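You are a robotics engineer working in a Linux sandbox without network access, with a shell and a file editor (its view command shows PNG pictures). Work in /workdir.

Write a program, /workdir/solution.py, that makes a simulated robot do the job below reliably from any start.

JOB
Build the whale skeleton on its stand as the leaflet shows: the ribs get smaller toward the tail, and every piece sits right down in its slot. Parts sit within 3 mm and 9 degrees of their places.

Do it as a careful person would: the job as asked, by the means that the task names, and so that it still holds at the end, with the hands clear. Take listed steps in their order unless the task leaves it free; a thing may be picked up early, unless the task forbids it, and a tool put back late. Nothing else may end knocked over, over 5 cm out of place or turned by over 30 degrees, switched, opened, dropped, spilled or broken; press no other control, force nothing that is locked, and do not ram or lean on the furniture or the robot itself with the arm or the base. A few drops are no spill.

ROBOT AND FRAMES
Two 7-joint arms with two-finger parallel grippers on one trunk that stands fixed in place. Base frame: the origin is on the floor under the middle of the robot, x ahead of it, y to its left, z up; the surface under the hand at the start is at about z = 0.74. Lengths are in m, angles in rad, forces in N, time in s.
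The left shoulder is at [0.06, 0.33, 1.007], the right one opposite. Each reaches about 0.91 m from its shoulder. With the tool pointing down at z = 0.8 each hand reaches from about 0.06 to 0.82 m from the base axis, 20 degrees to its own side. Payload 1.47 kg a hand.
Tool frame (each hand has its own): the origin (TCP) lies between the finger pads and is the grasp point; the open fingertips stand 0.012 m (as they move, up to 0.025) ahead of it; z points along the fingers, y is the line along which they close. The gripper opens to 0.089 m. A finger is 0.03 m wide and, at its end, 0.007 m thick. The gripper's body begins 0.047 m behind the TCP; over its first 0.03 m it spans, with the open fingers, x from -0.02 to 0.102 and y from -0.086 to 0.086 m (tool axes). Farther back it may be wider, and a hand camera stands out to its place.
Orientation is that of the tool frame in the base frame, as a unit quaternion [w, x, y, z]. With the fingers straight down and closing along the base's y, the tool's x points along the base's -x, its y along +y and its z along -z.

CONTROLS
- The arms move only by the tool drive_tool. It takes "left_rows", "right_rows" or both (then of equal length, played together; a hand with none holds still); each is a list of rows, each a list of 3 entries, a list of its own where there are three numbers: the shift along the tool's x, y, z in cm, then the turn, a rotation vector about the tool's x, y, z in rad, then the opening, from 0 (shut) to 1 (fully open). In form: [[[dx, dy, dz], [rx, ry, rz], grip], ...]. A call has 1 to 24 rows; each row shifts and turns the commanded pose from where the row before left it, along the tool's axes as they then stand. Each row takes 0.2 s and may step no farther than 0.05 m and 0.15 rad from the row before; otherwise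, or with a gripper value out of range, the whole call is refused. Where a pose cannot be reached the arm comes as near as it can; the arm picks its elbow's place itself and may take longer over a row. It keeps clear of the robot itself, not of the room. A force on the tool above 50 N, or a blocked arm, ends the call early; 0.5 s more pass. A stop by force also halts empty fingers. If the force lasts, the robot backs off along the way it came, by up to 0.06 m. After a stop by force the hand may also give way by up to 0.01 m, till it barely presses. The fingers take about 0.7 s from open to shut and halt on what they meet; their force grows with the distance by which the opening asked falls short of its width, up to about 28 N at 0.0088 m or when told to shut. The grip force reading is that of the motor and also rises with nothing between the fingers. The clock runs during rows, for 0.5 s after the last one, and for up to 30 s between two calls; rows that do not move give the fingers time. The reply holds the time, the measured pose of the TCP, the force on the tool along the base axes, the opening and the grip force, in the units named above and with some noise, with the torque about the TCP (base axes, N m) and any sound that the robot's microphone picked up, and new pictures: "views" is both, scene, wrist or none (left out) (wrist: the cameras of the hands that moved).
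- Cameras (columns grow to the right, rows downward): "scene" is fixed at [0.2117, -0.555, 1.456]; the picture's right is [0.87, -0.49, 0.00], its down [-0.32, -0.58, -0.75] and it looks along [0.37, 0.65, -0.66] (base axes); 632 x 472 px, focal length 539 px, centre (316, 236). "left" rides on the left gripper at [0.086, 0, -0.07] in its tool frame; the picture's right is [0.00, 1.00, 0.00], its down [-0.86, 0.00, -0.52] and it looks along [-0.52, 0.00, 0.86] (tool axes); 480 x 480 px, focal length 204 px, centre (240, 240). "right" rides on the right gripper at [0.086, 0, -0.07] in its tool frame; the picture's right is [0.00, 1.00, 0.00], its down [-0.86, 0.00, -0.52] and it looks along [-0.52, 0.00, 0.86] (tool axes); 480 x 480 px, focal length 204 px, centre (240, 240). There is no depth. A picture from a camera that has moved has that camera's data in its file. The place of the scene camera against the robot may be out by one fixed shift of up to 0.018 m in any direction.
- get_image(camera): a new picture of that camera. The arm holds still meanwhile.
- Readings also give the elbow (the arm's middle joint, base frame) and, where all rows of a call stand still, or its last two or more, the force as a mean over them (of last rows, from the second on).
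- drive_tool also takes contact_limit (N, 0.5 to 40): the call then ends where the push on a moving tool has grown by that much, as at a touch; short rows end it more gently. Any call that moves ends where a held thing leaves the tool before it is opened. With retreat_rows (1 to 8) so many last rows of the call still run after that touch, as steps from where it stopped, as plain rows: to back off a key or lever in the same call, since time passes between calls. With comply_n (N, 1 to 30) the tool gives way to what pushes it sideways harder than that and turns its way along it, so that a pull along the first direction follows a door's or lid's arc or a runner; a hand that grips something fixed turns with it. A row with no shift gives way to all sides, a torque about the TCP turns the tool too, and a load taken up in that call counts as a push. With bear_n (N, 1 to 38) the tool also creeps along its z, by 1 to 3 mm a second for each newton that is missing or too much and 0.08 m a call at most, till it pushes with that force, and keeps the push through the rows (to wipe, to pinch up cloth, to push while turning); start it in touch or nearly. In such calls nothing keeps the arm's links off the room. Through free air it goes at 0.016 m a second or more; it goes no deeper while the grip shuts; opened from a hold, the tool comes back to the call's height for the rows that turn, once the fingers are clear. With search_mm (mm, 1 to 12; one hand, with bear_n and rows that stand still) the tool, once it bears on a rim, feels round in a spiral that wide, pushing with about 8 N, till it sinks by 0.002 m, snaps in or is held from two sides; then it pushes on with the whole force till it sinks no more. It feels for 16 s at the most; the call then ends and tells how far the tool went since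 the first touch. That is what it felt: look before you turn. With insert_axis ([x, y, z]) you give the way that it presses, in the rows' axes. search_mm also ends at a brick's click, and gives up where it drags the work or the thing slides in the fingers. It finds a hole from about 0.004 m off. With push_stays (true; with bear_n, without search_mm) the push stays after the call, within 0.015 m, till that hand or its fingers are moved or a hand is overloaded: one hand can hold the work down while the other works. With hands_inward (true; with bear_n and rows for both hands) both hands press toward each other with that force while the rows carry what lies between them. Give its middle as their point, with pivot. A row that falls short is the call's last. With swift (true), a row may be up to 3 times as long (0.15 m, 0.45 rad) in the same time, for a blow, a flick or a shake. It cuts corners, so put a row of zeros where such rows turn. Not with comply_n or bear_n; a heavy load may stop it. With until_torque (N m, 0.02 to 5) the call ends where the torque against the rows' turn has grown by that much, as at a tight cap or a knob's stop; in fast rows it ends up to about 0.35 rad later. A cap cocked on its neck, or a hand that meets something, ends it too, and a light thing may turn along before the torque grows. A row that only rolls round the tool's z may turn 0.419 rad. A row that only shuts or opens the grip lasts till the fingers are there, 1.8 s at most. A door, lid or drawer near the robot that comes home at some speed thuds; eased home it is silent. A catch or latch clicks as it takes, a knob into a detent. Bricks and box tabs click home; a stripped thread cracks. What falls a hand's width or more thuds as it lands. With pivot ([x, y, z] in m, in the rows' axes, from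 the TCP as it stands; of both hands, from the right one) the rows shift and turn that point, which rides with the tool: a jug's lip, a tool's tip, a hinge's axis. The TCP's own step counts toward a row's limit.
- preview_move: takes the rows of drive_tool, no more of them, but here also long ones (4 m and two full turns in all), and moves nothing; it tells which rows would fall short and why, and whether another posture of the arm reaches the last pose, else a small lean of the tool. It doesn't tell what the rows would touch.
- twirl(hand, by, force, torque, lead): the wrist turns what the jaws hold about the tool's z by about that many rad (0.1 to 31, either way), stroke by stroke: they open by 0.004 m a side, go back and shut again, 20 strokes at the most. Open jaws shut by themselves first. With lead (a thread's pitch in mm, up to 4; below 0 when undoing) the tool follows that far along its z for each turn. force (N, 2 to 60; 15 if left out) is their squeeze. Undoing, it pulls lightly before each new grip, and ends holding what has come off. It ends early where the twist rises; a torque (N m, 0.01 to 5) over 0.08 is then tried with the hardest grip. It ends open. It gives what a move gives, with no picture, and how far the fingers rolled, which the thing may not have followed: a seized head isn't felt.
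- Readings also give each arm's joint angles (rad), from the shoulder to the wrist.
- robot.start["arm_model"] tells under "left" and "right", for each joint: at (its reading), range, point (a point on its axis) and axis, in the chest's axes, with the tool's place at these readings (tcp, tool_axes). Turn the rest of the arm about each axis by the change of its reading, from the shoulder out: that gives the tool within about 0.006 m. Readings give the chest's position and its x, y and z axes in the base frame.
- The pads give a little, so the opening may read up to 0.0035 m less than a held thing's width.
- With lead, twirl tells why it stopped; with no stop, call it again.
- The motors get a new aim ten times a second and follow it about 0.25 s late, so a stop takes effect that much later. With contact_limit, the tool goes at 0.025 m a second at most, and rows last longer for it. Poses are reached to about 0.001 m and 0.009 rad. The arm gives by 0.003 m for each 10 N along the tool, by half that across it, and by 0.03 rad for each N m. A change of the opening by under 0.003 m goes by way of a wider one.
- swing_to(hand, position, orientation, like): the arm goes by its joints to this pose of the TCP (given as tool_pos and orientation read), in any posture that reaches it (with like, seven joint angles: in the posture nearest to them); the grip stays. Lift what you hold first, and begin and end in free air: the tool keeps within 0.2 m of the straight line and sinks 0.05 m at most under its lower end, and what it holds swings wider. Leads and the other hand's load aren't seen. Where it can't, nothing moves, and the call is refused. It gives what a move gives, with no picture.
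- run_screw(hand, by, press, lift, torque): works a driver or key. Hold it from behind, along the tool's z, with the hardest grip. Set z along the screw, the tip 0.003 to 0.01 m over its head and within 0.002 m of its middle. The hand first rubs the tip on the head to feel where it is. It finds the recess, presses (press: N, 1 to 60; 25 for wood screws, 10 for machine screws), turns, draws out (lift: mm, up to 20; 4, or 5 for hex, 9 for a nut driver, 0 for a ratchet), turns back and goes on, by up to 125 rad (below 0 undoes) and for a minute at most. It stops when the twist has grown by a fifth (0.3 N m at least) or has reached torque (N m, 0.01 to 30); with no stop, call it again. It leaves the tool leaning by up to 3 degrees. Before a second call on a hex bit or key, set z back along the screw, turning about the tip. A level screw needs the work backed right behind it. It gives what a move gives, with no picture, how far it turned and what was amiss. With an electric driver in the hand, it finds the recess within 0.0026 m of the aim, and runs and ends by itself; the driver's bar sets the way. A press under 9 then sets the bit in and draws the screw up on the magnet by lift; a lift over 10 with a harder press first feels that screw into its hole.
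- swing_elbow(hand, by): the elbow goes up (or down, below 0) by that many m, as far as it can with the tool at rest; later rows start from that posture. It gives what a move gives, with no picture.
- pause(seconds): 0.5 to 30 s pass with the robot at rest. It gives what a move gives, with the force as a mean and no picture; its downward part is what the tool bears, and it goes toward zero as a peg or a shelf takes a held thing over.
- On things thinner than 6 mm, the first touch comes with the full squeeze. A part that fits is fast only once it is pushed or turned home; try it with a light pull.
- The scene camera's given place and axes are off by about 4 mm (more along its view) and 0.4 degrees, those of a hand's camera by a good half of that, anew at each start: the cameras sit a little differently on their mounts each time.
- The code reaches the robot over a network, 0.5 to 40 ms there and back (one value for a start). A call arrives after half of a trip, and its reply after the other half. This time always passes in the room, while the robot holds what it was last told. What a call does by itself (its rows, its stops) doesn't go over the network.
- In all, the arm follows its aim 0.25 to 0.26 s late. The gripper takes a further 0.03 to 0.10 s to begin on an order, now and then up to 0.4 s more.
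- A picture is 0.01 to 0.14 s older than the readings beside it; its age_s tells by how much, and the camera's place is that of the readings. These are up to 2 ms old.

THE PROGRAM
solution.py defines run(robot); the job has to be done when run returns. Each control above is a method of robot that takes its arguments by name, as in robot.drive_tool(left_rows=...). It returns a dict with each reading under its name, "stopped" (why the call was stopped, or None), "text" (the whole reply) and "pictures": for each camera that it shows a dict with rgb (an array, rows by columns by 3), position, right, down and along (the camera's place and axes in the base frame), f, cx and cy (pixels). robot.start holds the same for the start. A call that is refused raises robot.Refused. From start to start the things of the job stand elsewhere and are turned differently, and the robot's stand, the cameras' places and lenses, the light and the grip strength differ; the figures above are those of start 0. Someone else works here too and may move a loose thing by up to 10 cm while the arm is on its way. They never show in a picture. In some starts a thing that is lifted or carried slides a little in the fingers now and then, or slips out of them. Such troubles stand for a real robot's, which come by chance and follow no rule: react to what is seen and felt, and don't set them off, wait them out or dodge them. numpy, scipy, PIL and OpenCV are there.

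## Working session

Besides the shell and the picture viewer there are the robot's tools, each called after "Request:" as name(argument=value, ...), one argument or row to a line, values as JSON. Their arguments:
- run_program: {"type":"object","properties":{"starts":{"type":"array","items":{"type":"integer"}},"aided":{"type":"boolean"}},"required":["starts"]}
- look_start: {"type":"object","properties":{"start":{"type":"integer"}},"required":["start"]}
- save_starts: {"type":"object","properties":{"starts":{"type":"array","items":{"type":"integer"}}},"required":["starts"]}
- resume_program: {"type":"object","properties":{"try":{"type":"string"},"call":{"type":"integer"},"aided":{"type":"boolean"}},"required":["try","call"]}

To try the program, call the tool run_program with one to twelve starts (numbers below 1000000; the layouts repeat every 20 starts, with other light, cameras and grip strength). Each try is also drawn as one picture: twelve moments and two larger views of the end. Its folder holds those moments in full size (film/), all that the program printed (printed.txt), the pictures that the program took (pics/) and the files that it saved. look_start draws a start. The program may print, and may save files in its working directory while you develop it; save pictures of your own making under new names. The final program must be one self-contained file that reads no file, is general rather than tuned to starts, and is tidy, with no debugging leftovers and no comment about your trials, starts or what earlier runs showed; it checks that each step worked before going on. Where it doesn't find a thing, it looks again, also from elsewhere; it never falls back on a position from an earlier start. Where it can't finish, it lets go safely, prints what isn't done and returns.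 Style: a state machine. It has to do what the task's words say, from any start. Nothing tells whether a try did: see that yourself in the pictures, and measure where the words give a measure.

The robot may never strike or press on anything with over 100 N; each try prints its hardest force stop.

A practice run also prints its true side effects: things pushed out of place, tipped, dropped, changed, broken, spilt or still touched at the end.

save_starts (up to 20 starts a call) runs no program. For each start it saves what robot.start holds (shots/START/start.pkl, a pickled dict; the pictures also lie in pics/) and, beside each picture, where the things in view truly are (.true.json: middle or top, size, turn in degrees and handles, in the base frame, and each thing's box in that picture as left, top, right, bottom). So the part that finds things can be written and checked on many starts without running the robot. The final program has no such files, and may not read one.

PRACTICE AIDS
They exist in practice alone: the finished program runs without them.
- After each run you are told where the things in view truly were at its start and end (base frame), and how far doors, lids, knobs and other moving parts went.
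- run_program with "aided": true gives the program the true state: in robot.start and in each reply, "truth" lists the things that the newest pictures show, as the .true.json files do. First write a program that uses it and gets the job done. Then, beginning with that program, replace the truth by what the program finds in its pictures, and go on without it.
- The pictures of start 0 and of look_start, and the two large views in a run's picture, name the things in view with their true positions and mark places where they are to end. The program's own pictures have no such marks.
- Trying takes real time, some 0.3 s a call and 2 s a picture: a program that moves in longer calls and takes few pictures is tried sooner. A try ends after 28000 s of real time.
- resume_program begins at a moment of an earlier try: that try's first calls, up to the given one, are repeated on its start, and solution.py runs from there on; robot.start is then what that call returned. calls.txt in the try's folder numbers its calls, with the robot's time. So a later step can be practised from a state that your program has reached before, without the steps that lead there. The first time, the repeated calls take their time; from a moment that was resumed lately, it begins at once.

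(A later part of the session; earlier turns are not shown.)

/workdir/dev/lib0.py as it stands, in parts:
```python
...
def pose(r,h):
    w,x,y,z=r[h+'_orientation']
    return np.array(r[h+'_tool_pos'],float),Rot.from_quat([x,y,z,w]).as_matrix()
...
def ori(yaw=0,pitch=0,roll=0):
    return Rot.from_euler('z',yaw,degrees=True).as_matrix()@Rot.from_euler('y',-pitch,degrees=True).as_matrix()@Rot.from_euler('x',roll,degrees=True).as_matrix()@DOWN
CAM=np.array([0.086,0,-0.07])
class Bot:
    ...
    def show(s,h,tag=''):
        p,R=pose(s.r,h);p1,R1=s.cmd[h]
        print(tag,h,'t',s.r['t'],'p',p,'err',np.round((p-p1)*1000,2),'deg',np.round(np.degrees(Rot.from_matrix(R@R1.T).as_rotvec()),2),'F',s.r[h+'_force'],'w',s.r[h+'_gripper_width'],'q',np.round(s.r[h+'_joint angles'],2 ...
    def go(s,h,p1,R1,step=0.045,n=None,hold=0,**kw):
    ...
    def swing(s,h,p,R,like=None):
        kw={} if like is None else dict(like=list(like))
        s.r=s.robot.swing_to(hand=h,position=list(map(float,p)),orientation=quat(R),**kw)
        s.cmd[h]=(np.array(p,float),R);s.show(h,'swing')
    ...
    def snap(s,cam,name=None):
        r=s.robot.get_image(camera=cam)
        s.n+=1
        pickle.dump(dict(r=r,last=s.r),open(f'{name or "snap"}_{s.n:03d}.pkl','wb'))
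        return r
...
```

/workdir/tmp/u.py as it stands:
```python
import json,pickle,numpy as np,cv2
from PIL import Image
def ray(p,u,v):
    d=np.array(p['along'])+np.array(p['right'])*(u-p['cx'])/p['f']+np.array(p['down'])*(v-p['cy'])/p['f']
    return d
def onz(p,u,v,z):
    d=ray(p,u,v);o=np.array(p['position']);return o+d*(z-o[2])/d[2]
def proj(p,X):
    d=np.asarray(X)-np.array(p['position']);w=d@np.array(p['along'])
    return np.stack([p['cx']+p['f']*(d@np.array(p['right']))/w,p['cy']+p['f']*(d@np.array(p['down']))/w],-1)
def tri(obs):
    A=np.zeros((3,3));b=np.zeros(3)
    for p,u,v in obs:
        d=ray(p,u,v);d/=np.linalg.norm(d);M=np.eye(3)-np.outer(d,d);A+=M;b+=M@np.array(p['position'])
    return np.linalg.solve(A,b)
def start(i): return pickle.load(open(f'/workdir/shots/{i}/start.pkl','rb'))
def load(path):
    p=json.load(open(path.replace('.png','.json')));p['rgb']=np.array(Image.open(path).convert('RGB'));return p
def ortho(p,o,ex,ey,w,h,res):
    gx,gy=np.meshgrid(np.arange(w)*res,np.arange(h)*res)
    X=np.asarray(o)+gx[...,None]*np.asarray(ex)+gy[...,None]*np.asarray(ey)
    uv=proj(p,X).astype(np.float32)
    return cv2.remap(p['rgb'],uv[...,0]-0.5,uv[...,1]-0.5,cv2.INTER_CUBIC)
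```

View /workdir/tmp/a.png

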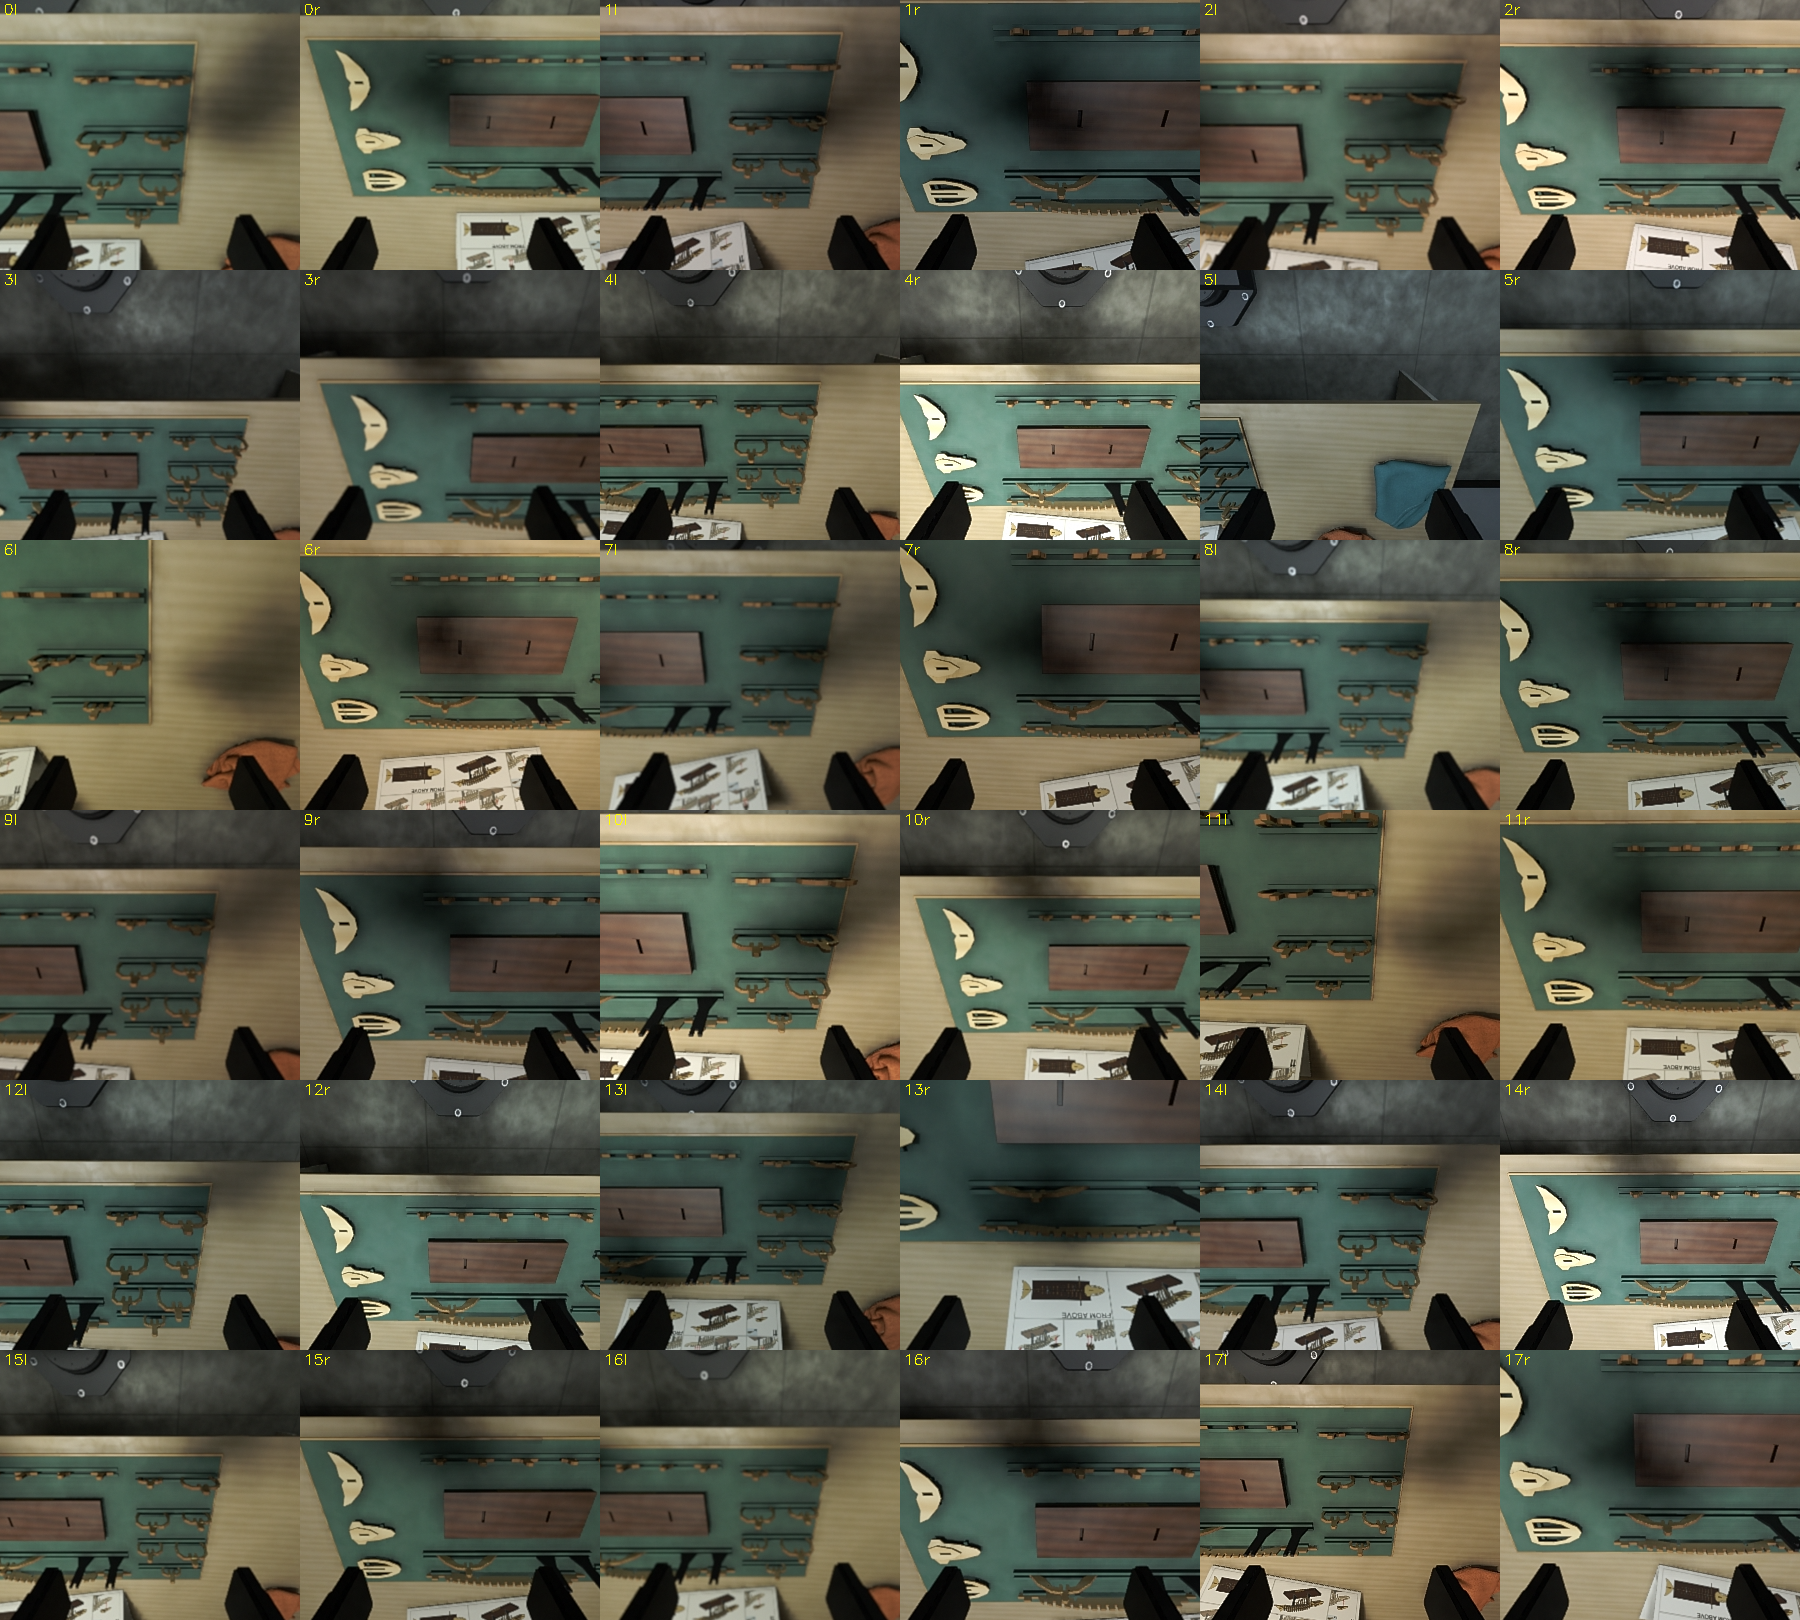

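```bash
cd /workdir; cat > dev/kin0.py <<'E'
class Kin:
    def __init__(s,start,h):
        m=start['arm_model'][h]
        s.at=np.array(m['at']);s.rng=np.array(m['range']);s.pt=np.array(m['point']);s.ax=np.array(m['axis'])
        s.ax/=np.linalg.norm(s.ax,axis=1)[:,None]
        s.tcp=np.array(m['tcp']);s.R0=np.array(m['tool_axes']).T
        s.cp=np.array(start['chest position']);s.cR=np.array(start['chest axes']).T
    def fk(s,q):
        R=s.cR.copy();t=s.cp.copy();P=[];A=[]
        for i in range(7):
            P.append(R@s.pt[i]+t);A.append(R@s.ax[i])
            Ri=Rot.from_rotvec(s.ax[i]*(q[i]-s.at[i])).as_matrix()
            t=t+R@(s.pt[i]-Ri@s.pt[i]);R=R@Ri
        return R@s.tcp+t,R@s.R0,np.array(P),np.array(A)
    def ik(s,p,Rt,q0,pref=None,it=100):
        q=np.array(q0,float)
        for k in range(it):
            x,R,P,A=s.fk(q)
            e=np.r_[p-x,0.3*Rot.from_matrix(Rt@R.T).as_rotvec()]
            J=np.vstack([np.cross(A,x-P).T,0.3*A.T])
            Jp=J.T@np.linalg.inv(J@J.T+1e-4*np.eye(6))
            dq=Jp@e
            if pref is not None and k<it*0.7: dq+=0.3*(np.eye(7)-Jp@J)@(np.array([1,0,3,0,1,0,0])/3*(pref-q))
            dq*=min(1,0.3/max(1e-9,np.abs(dq).max()))
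            q=np.clip(q+dq,s.rng[:,0]+0.05,s.rng[:,1]-0.05)
        return q,np.linalg.norm(e)
E
cd tmp; cat ../dev/lib0.py ../dev/kin0.py > k.py; python3 - <<'E'
from k import *
from u import *
import glob
s=start(6);K=Kin(s,'right')
for f in sorted(glob.glob('../runs/004_start6/*.pkl')):
    d=pickle.load(open(f,'rb'));r=d['last']
    p,R=pose(r,'right');x,Rk,_,_=K.fk(r['right_joint angles'])
    c=d['r']['pictures']['right']
    Rc=np.array([c['right'],c['down'],c['along']]).T
    print(np.round((x-p)*1000,1),np.round(Rot.from_matrix(Rk@R.T).as_rotvec(degrees=True),2),np.round(R.T@(c['position']-p)*1000,2),np.round(Rot.from_matrix(R.T@Rc).as_rotvec(degrees=True),2),c['age_s'])
print(repr(r['right_tool_pos']),repr(r['right_orientation']),repr(c['position']),repr(c['right']))
E
```

```text
[-0.6  0.  -0.6] [-0.13 -0.    0.09] [ 85.26   0.6  -69.63] [-24.33 -24.37  87.67] 0.036
[-0.7  0.5  0.1] [-0.05 -0.07  0.2 ] [ 85.35   0.45 -69.92] [-24.33 -24.36  87.58] 0.016
[-0.2 -0.2  0. ] [-0.09 -0.01  0.01] [ 85.48   0.45 -69.67] [-24.34 -24.34  87.58] 0.029
[-0.4  0.2 -0.2] [0.03 0.05 0.02] [ 85.42   0.14 -69.44] [-24.3  -24.43  87.62] 0.044
[ 0.  -0.1 -0.2] [-0.06  0.02 -0.03] [ 85.07   0.14 -69.34] [-24.34 -24.38  87.59] 0.03
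[-0.2  1.1 -0. ] [-0.03  0.01  0.16] [ 85.26   0.14 -69.59] [-24.33 -24.39  87.57] 0.043
[ 0.2 -0.2 -0.1] [-0.13 -0.02  0.  ] [ 86.16   0.15 -69.58] [-24.34 -24.49  87.63] 0.022
[-0.6  0.3 -0.4] [-0.05  0.05 -0.08] [ 86.13   0.46 -69.77] [-24.32 -24.5   87.6 ] 0.038
[0.1 0.3 0.2] [-0.08 -0.05 -0.02] [ 86.01   0.06 -69.87] [-24.33 -24.45  87.6 ] 0.017
[-0.3  0.9  1. ] [ 0.11 -0.06  0.07] [ 86.16  -0.2  -69.88] [-24.46 -24.38  87.73] 0.046
[0.1 0.7 0.5] [ 0.08 -0.04  0.1 ] [ 85.98  -0.4  -69.8 ] [-24.48 -24.38  87.71] 0.025
[-0.3  0.5  0.6] [ 0.07 -0.02  0.06] [ 86.11  -0.3  -69.75] [-24.46 -24.36  87.72] 0.028
[-0.6  0.4  0.5] [ 0.11  0.06 -0.04] [ 86.07  -0.4  -69.84] [-24.47 -24.37  87.73] 0.031
[-0.1  0.3  0.6] [-0.1  -0.01  0.11] [ 86.11  -0.6  -69.75] [-24.43 -24.4   87.57] 0.017
[-0.1  0.1  0.3] [-0.03  0.09  0.05] [ 86.02  -0.5  -69.83] [-24.4  -24.31  87.61] 0.043
[0.7498, -0.14, 1.0194] [0.217, 0.001, 0.976, 0.0] array([ 0.6423, -0.1403,  1.0462]) array([0.0016, 1.    , 0.0015])
```

```bash
cd /workdir; cat >> dev/lib0.py <<'E'
    def rel(s,h,p1,R1,step=0.045,hold=0,tag='rel',**kw):
        "move by the difference to the measured pose"
        s.cmd[h]=pose(s.r,h)
        return s.go(h,p1,R1,step,hold=hold,**kw)
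    def fine(s,h,p1,R1,n=2,step=0.045):
        s.rel(h,p1,R1,step,hold=1)
        for i in range(n): s.rel(h,p1,R1,hold=1)
    def set_grip(s,h,g):
        s.grip[h]=g;s.r=s.robot.drive_tool(**{h+'_rows':[[[0,0,0],[0,0,0],g]]});s.show(h,'grip');print('   gripforce',s.r[h+'_gripper_force'])
E
cat dev/lib0.py dev/kin0.py - > solution.py <<'E'
def run(robot):
    b=Bot(robot)
    K={h:Kin(robot.start,h) for h in ('left','right')}
    def nat(h,p,R):
        sy=0.33 if h=='left' else -0.33
        a=np.arctan2(p[1]-sy,p[0]-0.06)*(-1 if h=='left' else 1)
        best=None
        for q7 in (-1.5,0,1.5):
            q0=np.array([a,0,0,1.8,0,1.3,q7]);q,e=K[h].ik(np.array(p),R,q0,q0)
            if best is None or e<best[1]-1e-4: best=(q,e)
        print('nat',h,np.round(best[0],2),best[1])
        b.swing(h,p,R,like=best[0])
    M=np.array([0.55,0.05,0])
    nat('right',[0.45,-0.2,1.05],ori(180))
    nat('left',[0.5,0.25,1.0],ori(180))
    R=ori(180)
    for d in ([0.02,0,0],[0,0.02,0],[0,0,0.02],[0.001,0,0],[0.001,0,0],[0,0.0005,0],[0,0.0005,0],[0,-0.0005,0],[0,0,0],[0,0,-0.0005],[-0.05,0,0],[0.05,0,0],[-0.05,0,0],[0.05,0,0]):
        print(d);b.go('left',b.cmd['left'][0]+d,R,hold=1)
    items=[('leg',0.09,0.12,0.864),('large',-0.11,0.30,0.845),('medium',0.05,0.205,0.829),('small',-0.11,0.205,0.813),('wide',-0.12,0.11,0.795),('narrow',-0.12,0.035,0.787),('flipper',0.09,-0.13,0.825),('spine',0.15,0.0,0.794)]
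    Rs=Rot.from_euler('x',-90,degrees=True).as_matrix()@ori(180)
    for name,x,y,top in items:
        print('=====',name)
        Rg=ori(270) if name!='spine' else ori(270)
        g=M+[x,y,top+0.010]
        b.grip['left']=0.3
        b.rel('left',[g[0]-0.02,g[1],0.97],Rg)
        b.fine('left',g+[0,0,0.03],Rg,n=1)
        b.fine('left',g,Rg,n=1)
        b.snap('left',name+'_pre')
        b.set_grip('left',0.0)
        g1=pose(b.r,'left')
        b.rel('left',g+[0,0,0.03],Rg,step=0.01)
        b.rel('left',[g[0]-0.02,g[1],1.0],Rg)
        b.snap('left',name+'_own')
        b.rel('left',[0.5,0.1,1.0],ori(180))
        S=np.array([0.5,0.08,0.95])
        nat('left',S,Rs)
        hh={'leg':0.115,'large':0.096,'medium':0.08,'small':0.064,'wide':0.046,'narrow':0.038,'flipper':0.076,'spine':0.045}[name]
        c=S+[0,-0.01-hh/2-0.01,0]
        if name=='spine': cams=[(0.12,0.11),(0.04,0.11),(-0.04,0.11),(-0.12,0.11),(-0.19,0.11)]
        elif name=='flipper': cams=[(0.03,0.11),(-0.03,0.11)]
        else: cams=[(0.01,0.10),(-0.01,0.10)]
        b.rel('right',c+[cams[0][0],-0.15,0.13]-ori(180)@CAM,ori(180))
        for dx,dz in cams:
            b.rel('right',c+[dx,0,dz]-ori(180)@CAM,ori(180),hold=2)
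            b.snap('right',name+'_show')
        b.rel('right',pose(b.r,'right')[0]+[0,-0.1,0.04],ori(180))
        b.rel('right',[0.45,-0.3,1.08],ori(180))
        nat('left',[0.5,0.1,1.03],ori(180))
        b.rel('left',[g[0]-0.02,g[1],1.0],Rg)
        b.fine('left',g1[0]+[0,0,0.02],g1[1],n=2)
        b.rel('left',g1[0]+[0,0,0.0005],g1[1],step=0.004,contact_limit=4)
        print(b.r['text'][-300:])
        b.set_grip('left',0.3)
        b.rel('left',[g[0]-0.002,g[1],0.97],Rg)
E
```

```text
(no output)
```

Request:
run_program(
  starts=[4],
  aided=true,
)

```text
start 4: the program ran to its end; ended at 317 s after 238 calls; force stops 0; side effects: none; picture: runs/005_start4/film.png
truly, at the start (base frame, m): stand leg middle [0.64, 0.17, 0.807], turned -90.0 degrees; stand leg middle [0.64, 0.095, 0.807], turned -90.0 degrees; whale spine middle [0.7, 0.015, 0.771], turned -90.0 degrees; flipper piece middle [0.64, -0.08, 0.787], turned -90.0 degrees; large rib middle [0.44, 0.35, 0.797], turned -90.0 degrees; large rib middle [0.52, 0.26, 0.797], turned -90.0 degrees; large rib middle [0.6, 0.35, 0.797], turned -90.0 degrees; medium rib middle [0.52, 0.355, 0.789], turned -90.0 degrees; medium rib middle [0.6, 0.255, 0.789], turned -90.0 degrees; small rib middle [0.44, 0.255, 0.781], turned -90.0 degrees; small rib middle [0.68, 0.31, 0.781], turned -90.0 degrees; wide tail bone middle [0.43, 0.16, 0.772], turned -90.0 degrees; wide tail bone middle [0.43, 0.01, 0.772], turned -90.0 degrees; wide tail bone middle [0.43, -0.065, 0.772], turned -90.0 degrees; narrow tail bone middle [0.43, 0.085, 0.768], turned -90.0 degrees; narrow tail bone middle [0.43, -0.135, 0.768], turned -90.0 degrees
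truly, at the end (base frame, m): stand leg middle [0.64, 0.169, 0.807], turned -89.0 degrees; stand leg middle [0.64, 0.095, 0.807], turned -90.0 degrees; whale spine middle [0.7, 0.014, 0.771], turned -90.0 degrees; flipper piece middle [0.641, -0.08, 0.793], turned -89.0 degrees; large rib middle [0.44, 0.349, 0.797], turned -90.0 degrees; large rib middle [0.52, 0.26, 0.797], turned -90.0 degrees; large rib middle [0.6, 0.35, 0.797], turned -90.0 degrees; medium rib middle [0.52, 0.355, 0.789], turned -90.0 degrees; medium rib middle [0.6, 0.255, 0.789], turned -90.0 degrees; small rib middle [0.472, 0.255, 0.757], turned -90.0 degrees; small rib middle [0.68, 0.31, 0.781], turned -90.0 degrees; wide tail bone middle [0.43, 0.158, 0.772], turned -90.0 degrees; wide tail bone middle [0.43, 0.01, 0.772], turned -90.0 degrees; wide tail bone middle [0.43, -0.065, 0.772], turned -90.0 degrees; narrow tail bone middle [0.43, 0.085, 0.768], turned -90.0 degrees; narrow tail bone middle [0.43, -0.135, 0.768], turned -90.0 degrees
ht t 297.2 p [0.3755 0.0384 0.99  ] err [1.5 0.9 0. ] deg [0.23 0.23 0.23] F [0.6, -0.3, -1.0] w 0.0889 q [ 0.59  0.04  0.28  1.93 -0.01  1.17  0.86] 
go right t 298.5 p [0.2957 0.0362 0.9901] err [ 1.7 -1.3  0.1] deg [ 0.23 -0.23  0.  ] F [-0.4, -0.6, 0.4] w 0.0889 q [ 0.64 -0.14  0.34  2.12  0.05  1.15  0.96] 
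go right t 299.8 p [0.2231 0.038  0.9895] err [-0.9  0.5 -0.5] deg [-0.34  0.   -0.23] F [0.0, 0.1, 0.8] w 0.0889 q [ 0.7  -0.26  0.41  2.22  0.11  1.17  1.07] 
go right t 300.9 p [ 0.224  -0.0615  1.029 ] err [ 0.9  0.5 -0.5] deg [ 0.11 -0.23  0.34] F [-0.4, -0.1, 0.8] w 0.0889 q [ 0.72 -0.59  0.24  2.38  0.13  1.34  0.88] 
go right t 303.8 p [ 0.451  -0.3038  1.0803] err [ 1.  -3.8  0.3] deg [-0.23  0.11  0.  ] F [-0.5, 0.9, 0.3] w 0.0889 q [ 0.45 -0.31 -0.32  2.01 -0.1   1.43  0.16] 
nat left [ 0.48  0.06 -0.    1.79  0.    1.29  0.48] 7.578362847596884e-16
swing left t 306.6 p [0.5    0.0995 1.0301] err [ 0.  -0.5  0.1] deg [ 0.11 -0.11  0.  ] F [0.1, 0.2, 0.5] w 0.0048 q [ 0.3   0.06  0.18  1.79 -0.01  1.29  0.49] 
go left t 309.4 p [0.6796 0.0515 0.9999] err [-0.4  1.5 -0.1] deg [-0.08 -0.24  0.16] F [-0.7, -0.4, -0.9] w 0.0048 q [ 0.43  0.97 -0.02  0.48  0.02  1.69  1.99] 
go left t 311.1 p [0.7011 0.0486 0.8231] err [ 0.7 -1.6 -0.4] deg [-0.08  0.24 -0.08] F [-0.6, -1.0, -0.1] w 0.0048 q [ 0.43  1.02 -0.03  0.91  0.03  1.22  1.97] 
go left t 312.0 p [0.7    0.0508 0.8241] err [-0.4  0.6  0.6] deg [-0.08  0.24 -0.08] F [0.5, 0.5, -0.2] w 0.0048 q [ 0.43  1.   -0.03  0.93  0.03  1.21  1.97] 
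go left t 312.9 p [0.7001 0.0506 0.8232] err [-0.3  0.4 -0.3] deg [ 0.   -0.16 -0.08] F [0.1, -0.4, -0.2] w 0.0048 q [ 0.43  0.99 -0.03  0.95  0.03  1.19  1.97] 
go left t 314.4 p [0.6994 0.0495 0.8045] err [-1.  -0.7  0.5] deg [ 0.   -0.16 -0.08] F [0.1, 0.1, -1.1] w 0.0048 q [ 0.43  1.01 -0.04  0.97  0.03  1.15  1.97] 
t_gripper_force: 0.0
right_joint angles: [0.452, -0.309, -0.321, 2.012, -0.101, 1.426, 0.162]
right_elbow: [0.0307, -0.3621, 1.3005]
left joints allow a turn about the tool's z of: [5.236, -1.222]
chest position: [-0.0001, -0.0, 1.0071]
chest axes: [[1.0, 0.0, 0.0], [0.0, 1.0, 0.0], [0.0, 0.0, 1.0]]
grip left t 315.3 p [0.6994 0.0495 0.8046] err [-1.  -0.7  0.6] deg [ 0.   -0.16 -0.08] F [0.3, -0.2, 0.6] w 0.0266 q [ 0.43  1.01 -0.04  0.97  0.03  1.15  1.97] 
   gripforce 0.0
go left t 316.8 p [0.6997 0.0497 0.9437] err [  1.7  -0.3 -26.3] deg [ 0.24 -0.08  0.  ] F [0.0, -0.9, -0.4] w 0.0266 q [ 0.42  1.08 -0.02  0.44  0.01  1.61  1.98]
```

```bash
cd /workdir; grep -E '^(go|swing|grip|\[|==|   grip)' runs/005_start4/printed.txt | cut -c1-150 | head -105; cd tmp; python3 - <<'E'
from u import *
import glob
F=sorted(glob.glob('../runs/005_start4/*show*.pkl'),key=lambda f:f[-7:])
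ims=[pickle.load(open(f,'rb'))['r']['pictures']['right']['rgb'][:400] for f in F]
while len(ims)%4: ims.append(ims[0]*0)
Image.fromarray(np.vstack([np.hstack(ims[i:i+4]) for i in range(0,len(ims),4)])).save('a.png')
E
```

```text
swing right t 3.9 p [ 0.4503 -0.2002  1.0503] err [ 0.3 -0.2  0.3] deg [ 0.11 -0.   -0.11] F [-0.2, 0.4, -0.6] w 0.0889 q [ 0.28 -0.23  0.03  2.04  0.
swing left t 7.4 p [0.5007 0.2502 0.9997] err [ 0.7  0.2 -0.3] deg [0.11 0.23 0.11] F [-0.2, 0.0, -0.3] w 0.0887 q [ 0.2  -0.09 -0.02  2.05 -0.    1.1
[0.02, 0, 0]
go left t 8.3 p [0.5202 0.2497 0.9998] err [ 0.2 -0.3 -0.2] deg [0.11 0.23 0.  ] F [0.1, -0.1, 0.5] w 0.0887 q [ 0.2  -0.03 -0.02  1.97 -0.    1.2   0
[0, 0.02, 0]
go left t 9.2 p [0.5207 0.2703 0.9992] err [ 0.7  0.3 -0.8] deg [0.11 0.11 0.  ] F [-0.4, 0.9, -0.5] w 0.0887 q [ 0.17 -0.04 -0.04  1.99 -0.    1.19  
[0, 0, 0.02]
go left t 10.2 p [0.5199 0.2705 1.0191] err [-0.1  0.5 -0.9] deg [0.11 0.11 0.  ] F [-0.5, 0.4, 0.0] w 0.0887 q [ 0.17 -0.04 -0.04  1.94 -0.    1.25  
[0.001, 0, 0]
go left t 11.1 p [0.52   0.2705 1.0189] err [-1.   0.5 -1.1] deg [0.11 0.23 0.  ] F [0.5, 0.5, 0.6] w 0.0887 q [ 0.17 -0.04 -0.04  1.94 -0.    1.25  0
[0.001, 0, 0]
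go left t 12.0 p [0.5212 0.2705 1.02  ] err [-0.8  0.5  0. ] deg [0.11 0.11 0.  ] F [0.4, 0.4, -0.8] w 0.0887 q [ 0.17 -0.04 -0.04  1.93 -0.    1.25  
[0, 0.0005, 0]
go left t 12.9 p [0.5222 0.2706 1.0199] err [ 0.2  0.1 -0.1] deg [0.11 0.23 0.  ] F [0.6, 0.2, 0.0] w 0.0887 q [ 0.17 -0.04 -0.04  1.93 -0.    1.25  0
[0, 0.0005, 0]
go left t 13.8 p [0.5224 0.2716 1.0199] err [ 0.4  0.6 -0.1] deg [0.11 0.23 0.  ] F [0.5, 0.1, -0.8] w 0.0887 q [ 0.17 -0.04 -0.04  1.93 -0.    1.25  
[0, -0.0005, 0]
go left t 14.7 p [0.5224 0.2703 1.0201] err [ 0.4 -0.2  0.1] deg [0.11 0.23 0.  ] F [-0.7, -0.4, 0.8] w 0.0887 q [ 0.17 -0.04 -0.04  1.93 -0.    1.25 
[0, 0, 0]
go left t 15.6 p [0.5224 0.2704 1.0201] err [ 0.4 -0.1  0.1] deg [0.11 0.23 0.  ] F [0.2, 0.6, 1.1] w 0.0887 q [ 0.17 -0.04 -0.04  1.93 -0.    1.25  0
[0, 0, -0.0005]
go left t 16.5 p [0.5224 0.2704 1.0201] err [ 0.4 -0.1  0.6] deg [0.11 0.23 0.  ] F [0.0, 0.0, 0.8] w 0.0887 q [ 0.17 -0.04 -0.04  1.93 -0.    1.25  0
[-0.05, 0, 0]
go left t 17.6 p [0.4714 0.2713 1.0203] err [-0.6  0.8  0.8] deg [0.11 0.11 0.  ] F [-0.5, 0.2, -0.1] w 0.0887 q [ 0.18 -0.21 -0.03  2.11 -0.01  1.24 
[0.05, 0, 0]
go left t 18.7 p [0.5218 0.2704 1.0203] err [-0.2 -0.1  0.8] deg [0.11 0.23 0.  ] F [-0.1, -0.2, 0.2] w 0.0887 q [ 0.17 -0.04 -0.04  1.93 -0.    1.25 
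[-0.05, 0, 0]
go left t 19.8 p [0.4705 0.2699 1.0204] err [-1.5 -0.6  0.9] deg [0.11 0.11 0.  ] F [-0.4, -0.8, -0.4] w 0.0887 q [ 0.18 -0.21 -0.03  2.11 -0.01  1.24
[0.05, 0, 0]
go left t 20.9 p [0.5243 0.2709 1.0196] err [2.3 0.4 0.1] deg [0.11 0.23 0.  ] F [0.3, 0.1, -0.3] w 0.0887 q [ 0.17 -0.03 -0.04  1.92 -0.    1.25  0.1
===== leg
go left t 23.8 p [0.6176 0.1702 0.9709] err [-2.4  0.2  0.9] deg [-0.   -0.16  0.16] F [0.6, -0.1, 1.2] w 0.0267 q [ 0.33  0.37 -0.06  1.54  0.02  1.2
go left t 24.9 p [0.6403 0.1702 0.9024] err [ 0.3  0.2 -1.6] deg [ 0.    0.   -0.16] F [0.1, -0.5, -0.7] w 0.0267 q [ 0.32  0.5  -0.06  1.55  0.04  1.
go left t 25.9 p [0.6393 0.1687 0.9052] err [-0.7 -1.3  1.2] deg [-0.08 -0.08 -0.16] F [0.3, 0.5, -0.4] w 0.0267 q [ 0.32  0.49 -0.06  1.55  0.03  1.0
go left t 26.9 p [0.639  0.1709 0.8732] err [-1.   0.9 -0.8] deg [-0.08 -0.08 -0.16] F [0.8, -0.4, 0.5] w 0.0267 q [ 0.32  0.52 -0.06  1.6   0.04  1.0
go left t 27.8 p [0.64   0.1698 0.8745] err [ 0.  -0.2  0.5] deg [-0.08 -0.08  0.4 ] F [0.4, -0.1, 0.5] w 0.0267 q [ 0.32  0.53 -0.06  1.59  0.04  1.0
grip left t 28.9 p [0.64   0.1698 0.8745] err [ 0.  -0.2  0.5] deg [-0.08 -0.08  0.4 ] F [-1.1, -1.1, -0.1] w 0.0051 q [ 0.32  0.53 -0.06  1.59  0.04 
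   gripforce 22.3
go left t 30.1 p [0.6421 0.1696 0.9035] err [ 2.1 -0.4 -0.5] deg [-0.08  0.41 -0.16] F [-0.5, -0.2, 1.2] w 0.0051 q [ 0.32  0.51 -0.06  1.53  0.04  1.
go left t 31.3 p [0.6206 0.1699 1.0016] err [ 0.6 -0.1  1.6] deg [ 0.41 -0.24  0.  ] F [-1.1, 0.4, 0.0] w 0.005 q [ 0.34  0.37 -0.07  1.46  0.02  1.31
go left t 34.2 p [0.4986 0.1001 0.9995] err [-1.4  0.1 -0.5] deg [-0.11  0.11 -0.11] F [0.2, 0.7, -0.2] w 0.005 q [ 0.35  0.07  0.14  1.87 -0.01  1.21
swing left t 37.0 p [0.5002 0.0802 0.9496] err [ 0.2  0.2 -0.4] deg [-0.16 -0.24 -0.08] F [-1.1, 0.2, 0.3] w 0.005 q [ 0.01  0.36 -0.    2.22  1.58  1
go right t 38.0 p [ 0.4251 -0.1485  1.0097] err [ 1.1 -1.  -0.3] deg [-0.11  0.11 -0.11] F [-0.5, 1.3, 1.0] w 0.0889 q [ 0.33 -0.23  0.12  2.16  0.03 
go right t 39.7 p [0.4244 0.0056 0.9797] err [ 0.4  3.1 -0.3] deg [-0.11  0.11 -0.11] F [0.7, -0.1, 0.1] w 0.0889 q [ 0.46  0.08  0.3   1.91 -0.03  1.
go right t 40.8 p [0.4049 0.0024 0.9803] err [ 0.9 -0.1  0.3] deg [-0.11 -0.34  0.34] F [0.2, -0.2, -0.3] w 0.0889 q [ 0.47  0.02  0.31  1.98 -0.01  1
go right t 42.0 p [ 0.4037 -0.1003  1.019 ] err [-1.2 -2.7 -1.3] deg [0.34 0.23 0.  ] F [0.2, -0.1, -0.4] w 0.0889 q [ 0.38 -0.22  0.19  2.12  0.05  1
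go right t 43.6 p [ 0.4498 -0.2987  1.0828] err [-0.2  1.3  2.8] deg [-0.   -0.11 -0.11] F [1.1, -0.2, 0.0] w 0.0889 q [ 0.24 -0.3  -0.13  2.01 -0.04 
swing left t 46.4 p [0.5    0.0996 1.03  ] err [ 0.  -0.4  0. ] deg [ 0.23 -0.   -0.23] F [-0.9, -0.2, 0.1] w 0.005 q [ 0.3   0.06  0.2   1.79 -0.02  
go left t 49.3 p [0.6204 0.1712 0.9987] err [ 0.4  1.2 -1.3] deg [-0.24  0.08  0.4 ] F [0.0, -0.4, 0.0] w 0.005 q [ 0.28  0.37 -0.01  1.46  0.01  1.31
go left t 50.6 p [0.6389 0.1687 0.8951] err [-1.1 -1.1  0.6] deg [-0.08 -0.08 -0.08] F [-0.5, -0.1, 0.1] w 0.005 q [ 0.28  0.5  -0.01  1.57  0.01  1.0
go left t 51.5 p [0.6398 0.1708 0.8949] err [-0.2  1.   0.4] deg [-0.08 -0.08 -0.08] F [0.1, 0.6, -0.2] w 0.005 q [ 0.28  0.5  -0.01  1.57  0.01  1.06
go left t 52.4 p [0.6397 0.1697 0.8949] err [-0.3 -0.1  0.4] deg [-0.08 -0.08 -0.08] F [-0.3, 0.9, -0.1] w 0.005 q [ 0.28  0.5  -0.01  1.57  0.01  1.0
go left t 53.8 p [0.6401 0.1694 0.8861] err [ 0.1 -0.4 11.1] deg [-0.16 -0.   -0.08] F [0.8, 0.3, 0.6] w 0.005 q [ 0.28  0.51 -0.02  1.58  0.01  1.04 
grip left t 54.9 p [0.6406 0.1694 0.8863] err [0.5 0.  0.2] deg [0. 0. 0.] F [0.1, 0.2, 0.2] w 0.027 q [ 0.28  0.52 -0.02  1.58  0.01  1.05  1.84] 
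   gripforce 0.1
go left t 55.8 p [0.6375 0.1685 0.9684] err [-0.5 -1.5 -1.6] deg [0.41 0.08 0.32] F [0.4, 0.2, -0.7] w 0.027 q [ 0.29  0.45 -0.02  1.44  0.    1.26  1
===== large
go left t 58.5 p [0.4227 0.352  0.9712] err [2.7 2.  1.2] deg [ 0.    0.16 -0.16] F [0.0, 1.5, -0.3] w 0.027 q [ 0.12 -0.36 -0.16  2.38 -0.06  1.12  1
go left t 60.3 p [0.4382 0.3483 0.8838] err [-1.8 -1.7 -1.2] deg [ 0.    0.   -0.08] F [-0.3, 0.6, 0.9] w 0.027 q [ 0.12 -0.19 -0.16  2.5  -0.04  0.83
go left t 61.2 p [0.4401 0.3506 0.8861] err [0.1 0.6 1.1] deg [ 0.    0.   -0.08] F [-1.4, -0.1, 0.1] w 0.027 q [ 0.12 -0.18 -0.17  2.48 -0.04  0.84  
go left t 62.1 p [0.4409 0.349  0.857 ] err [ 0.9 -1.   2. ] deg [ 0.    0.16 -0.16] F [0.3, 0.1, 1.0] w 0.027 q [ 0.12 -0.12 -0.17  2.52 -0.03  0.74 
go left t 63.1 p [0.4405 0.3504 0.8536] err [ 0.5  0.4 -1.4] deg [-0.   -0.16  0.16] F [-0.6, 0.7, -0.6] w 0.027 q [ 0.11 -0.12 -0.17  2.53 -0.03  0.7
grip left t 64.2 p [0.4404 0.3504 0.8535] err [ 0.4  0.4 -1.5] deg [-0.   -0.16  0.16] F [-1.0, 0.6, 0.2] w 0.0047 q [ 0.11 -0.12 -0.17  2.53 -0.03  0
   gripforce 23.0
go left t 65.5 p [0.4384 0.3515 0.8849] err [-1.6  1.5 -0.1] deg [0.   0.   0.16] F [-1.4, 0.2, -0.6] w 0.0047 q [ 0.11 -0.19 -0.16  2.49 -0.04  0.83 
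go left t 66.6 p [0.4184 0.3508 1.0002] err [-1.6  0.8  0.2] deg [0.   0.16 0.16] F [0.3, -0.1, -0.4] w 0.0047 q [ 0.09 -0.4  -0.13  2.33 -0.05  1.21 
go left t 69.7 p [0.5023 0.0972 0.9996] err [ 2.3 -2.8 -0.4] deg [-0.11 -0.34 -0.23] F [0.5, 0.2, 0.0] w 0.0047 q [ 0.43  0.08  0.06  1.86 -0.    1.2 
swing left t 72.5 p [0.5003 0.0798 0.9505] err [ 0.3 -0.2  0.5] deg [-0.16  0.   -0.  ] F [-0.5, -0.3, 0.3] w 0.0047 q [ 0.02  0.36 -0.02  2.22  1.58 
go right t 73.8 p [ 0.4251 -0.1377  1.0127] err [1.1 0.3 2.7] deg [-0.34  0.   -0.11] F [-0.1, 0.2, -0.1] w 0.0889 q [ 0.36 -0.22  0.11  2.14  0.02  1
go right t 75.5 p [0.4217 0.0122 0.9786] err [-2.3  0.2 -1.4] deg [0.34 0.11 0.34] F [0.8, 0.2, -1.4] w 0.0889 q [ 0.48  0.09  0.28  1.91 -0.02  1.15 
go right t 76.6 p [0.4038 0.0119 0.9801] err [-0.2 -0.1  0.1] deg [-0.23  0.   -0.23] F [0.4, -0.1, 1.1] w 0.0889 q [ 0.5   0.05  0.29  1.95 -0.02  1.
go right t 77.7 p [ 0.405  -0.0894  1.0176] err [ 1.2 -1.3 -2.5] deg [ 0.34 -0.34  0.  ] F [0.1, 0.4, 0.5] w 0.0889 q [ 0.4  -0.2   0.19  2.11  0.04  
go right t 80.0 p [ 0.4481 -0.2981  1.0804] err [-1.9  1.9  0.4] deg [0.11 0.11 0.  ] F [-0.2, -0.4, -0.5] w 0.0889 q [ 0.21 -0.3  -0.11  2.02 -0.03  
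swing left t 82.7 p [0.5001 0.0993 1.0304] err [ 0.1 -0.7  0.4] deg [ 0.11 -0.23 -0.11] F [-0.3, -0.5, -0.5] w 0.0047 q [ 0.31  0.06  0.18  1.79 -0.01
go left t 85.6 p [0.4185 0.3495 0.998 ] err [-1.5 -0.5 -2. ] deg [0.   0.16 0.  ] F [0.1, -0.6, 0.2] w 0.0047 q [-0.04 -0.39 -0.01  2.34 -0.    1.2   
go left t 86.9 p [0.4404 0.3508 0.8756] err [0.  0.4 2.1] deg [-0.    0.32  0.16] F [-0.3, -0.4, 0.2] w 0.0047 q [-0.05 -0.16 -0.    2.5  -0.    0.8  
go left t 87.8 p [0.4405 0.3506 0.8733] err [ 0.1  0.2 -0.2] deg [ 0.08 -0.24  0.16] F [0.9, 0.0, -0.4] w 0.0047 q [-0.05 -0.16 -0.    2.51 -0.    0.7
go left t 88.7 p [0.4406 0.3498 0.8733] err [ 0.2 -0.6 -0.2] deg [ 0.08 -0.24 -0.32] F [0.0, 0.4, -0.6] w 0.0047 q [-0.05 -0.16 -0.    2.51 -0.    0.7
go left t 90.2 p [0.4405 0.3502 0.8631] err [ 0.1 -0.2  9.1] deg [-0.    0.32  0.16] F [0.1, -0.6, 0.2] w 0.0047 q [-0.05 -0.13 -0.    2.51 -0.    0.7
grip left t 91.1 p [0.4405 0.3502 0.8631] err [0. 0. 0.] deg [0. 0. 0.] F [-0.7, 0.1, -0.2] w 0.0269 q [-0.05 -0.13 -0.    2.51 -0.    0.76  1.52] 
   gripforce 0.1
go left t 92.2 p [0.4368 0.349  0.9697] err [-1.2 -1.  -0.3] deg [-0.41 -0.24 -0.16] F [-0.7, -0.5, -1.5] w 0.0269 q [-0.05 -0.31  0.    2.35  0.01  1
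===== medium
go left t 93.7 p [0.581  0.2549 0.9656] err [ 1.  -0.1 -4.4] deg [0.08 0.24 0.  ] F [0.2, 0.0, 0.5] w 0.0269 q [ 0.04  0.19  0.12  1.81 -0.03  1.15  1
go left t 95.0 p [0.5986 0.2578 0.8698] err [-1.4  2.8  0.8] deg [ 0.16 -0.    0.  ] F [-0.3, 0.2, -0.1] w 0.0269 q [ 0.04  0.35  0.1   1.88 -0.05  0.
go left t 95.9 p [0.601  0.2547 0.8702] err [ 1.  -0.3  1.2] deg [ 0.16 -0.16  0.  ] F [0.6, 0.5, 0.3] w 0.0269 q [ 0.05  0.35  0.1   1.87 -0.05  0.92
go left t 96.8 p [0.6007 0.2552 0.8389] err [ 0.7  0.2 -0.1] deg [-0.24 -0.08  0.  ] F [0.3, 0.1, 0.2] w 0.0269 q [ 0.05  0.4   0.1   1.9  -0.04  0.84
go left t 97.9 p [0.6001 0.2554 0.8398] err [0.1 0.4 0.8] deg [ 0.08 -0.08  0.  ] F [-0.3, 0.9, -0.4] w 0.0269 q [ 0.05  0.4   0.09  1.9  -0.05  0.84 
grip left t 99.0 p [0.6001 0.2553 0.8398] err [0.1 0.3 0.8] deg [ 0.24 -0.08  0.  ] F [1.2, -1.1, -0.3] w 0.0048 q [ 0.05  0.4   0.09  1.9  -0.05  0.8
   gripforce 23.0
go left t 100.1 p [0.5995 0.2542 0.8701] err [-0.5 -0.8  1.1] deg [-0.41  0.24  0.  ] F [0.4, -1.2, 0.8] w 0.0048 q [ 0.05  0.36  0.1   1.87 -0.03  0.
go left t 101.2 p [0.5795 0.2557 0.9979] err [-0.5  0.7 -2.1] deg [ 0.16 -0.    0.  ] F [-1.0, -0.5, -0.3] w 0.0048 q [ 0.06  0.17  0.09  1.75 -0.02  
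go left t 104.1 p [0.5011 0.0994 1.0025] err [ 1.1 -0.6  2.5] deg [ 0.11 -0.23 -0.11] F [0.0, 1.6, 0.2] w 0.0048 q [ 0.19  0.08  0.31  1.86 -0.03  1.2
swing left t 106.9 p [0.4995 0.0805 0.9498] err [-0.5  0.5 -0.2] deg [-0.    0.24 -0.08] F [0.0, 0.6, -0.7] w 0.0048 q [ 0.02  0.36 -0.01  2.22  1.58 
go right t 109.2 p [ 0.4248 -0.1319  1.0104] err [ 0.8 -1.9  0.4] deg [ 0.11  0.11 -0.11] F [0.6, -0.1, -0.3] w 0.0889 q [ 0.35 -0.21  0.14  2.13  0.0
go right t 110.9 p [0.4229 0.0184 0.9793] err [-1.1 -1.6 -0.7] deg [-0.11 -0.23 -0.11] F [0.4, 0.1, 0.0] w 0.0889 q [ 0.47  0.11  0.31  1.88 -0.04  1.
go right t 112.7 p [0.4034 0.02   0.9794] err [-0.6 -0.  -0.6] deg [-0.11  0.23  0.  ] F [0.8, -0.7, 0.1] w 0.0889 q [ 0.48  0.07  0.32  1.93 -0.02  1
go right t 114.0 p [ 0.4056 -0.0802  1.0208] err [ 2.2 -0.2  1.4] deg [ 0.23 -0.    0.11] F [0.6, 0.2, 0.0] w 0.0889 q [ 0.39 -0.18  0.22  2.07  0.04 
go right t 115.7 p [ 0.4493 -0.2967  1.0802] err [-0.7  3.3  0.2] deg [-0.   -0.11  0.23] F [-0.1, 0.1, 0.3] w 0.0889 q [ 0.19 -0.3  -0.09  2.02 -0.03
swing left t 118.5 p [0.5007 0.1002 1.0302] err [0.7 0.2 0.2] deg [0. 0. 0.] F [0.9, 0.4, 0.0] w 0.0048 q [ 0.3   0.06  0.18  1.79 -0.01  1.29  0.49] 
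go left t 121.5 p [0.5802 0.2557 0.9997] err [ 0.2  0.7 -0.3] deg [ 0.16 -0.    0.  ] F [-0.4, 0.4, -0.3] w 0.0048 q [ 0.17  0.17 -0.03  1.74  0.    1
go left t 123.0 p [0.6003 0.2531 0.859 ] err [ 0.2 -2.2 -0.8] deg [-0.08  0.08 -0.08] F [0.0, -0.9, -0.4] w 0.0048 q [ 0.17  0.37 -0.03  1.88  0.01  0
go left t 123.9 p [0.6002 0.2557 0.8603] err [0.1 0.4 0.5] deg [-0.08  0.08 -0.08] F [0.2, 0.0, -0.3] w 0.0048 q [ 0.17  0.37 -0.03  1.88  0.01  0.89 
go left t 124.8 p [0.6003 0.2556 0.8602] err [0.2 0.3 0.4] deg [-0.08  0.08 -0.08] F [0.7, -0.2, 0.3] w 0.0048 q [ 0.17  0.37 -0.03  1.88  0.01  0.89 
go left t 126.3 p [0.5988 0.2553 0.8411] err [-1.3  0.   0.8] deg [-0.   -0.49  0.4 ] F [0.9, 0.3, 0.5] w 0.0048 q [ 0.17  0.39 -0.03  1.92  0.01  0.8
```

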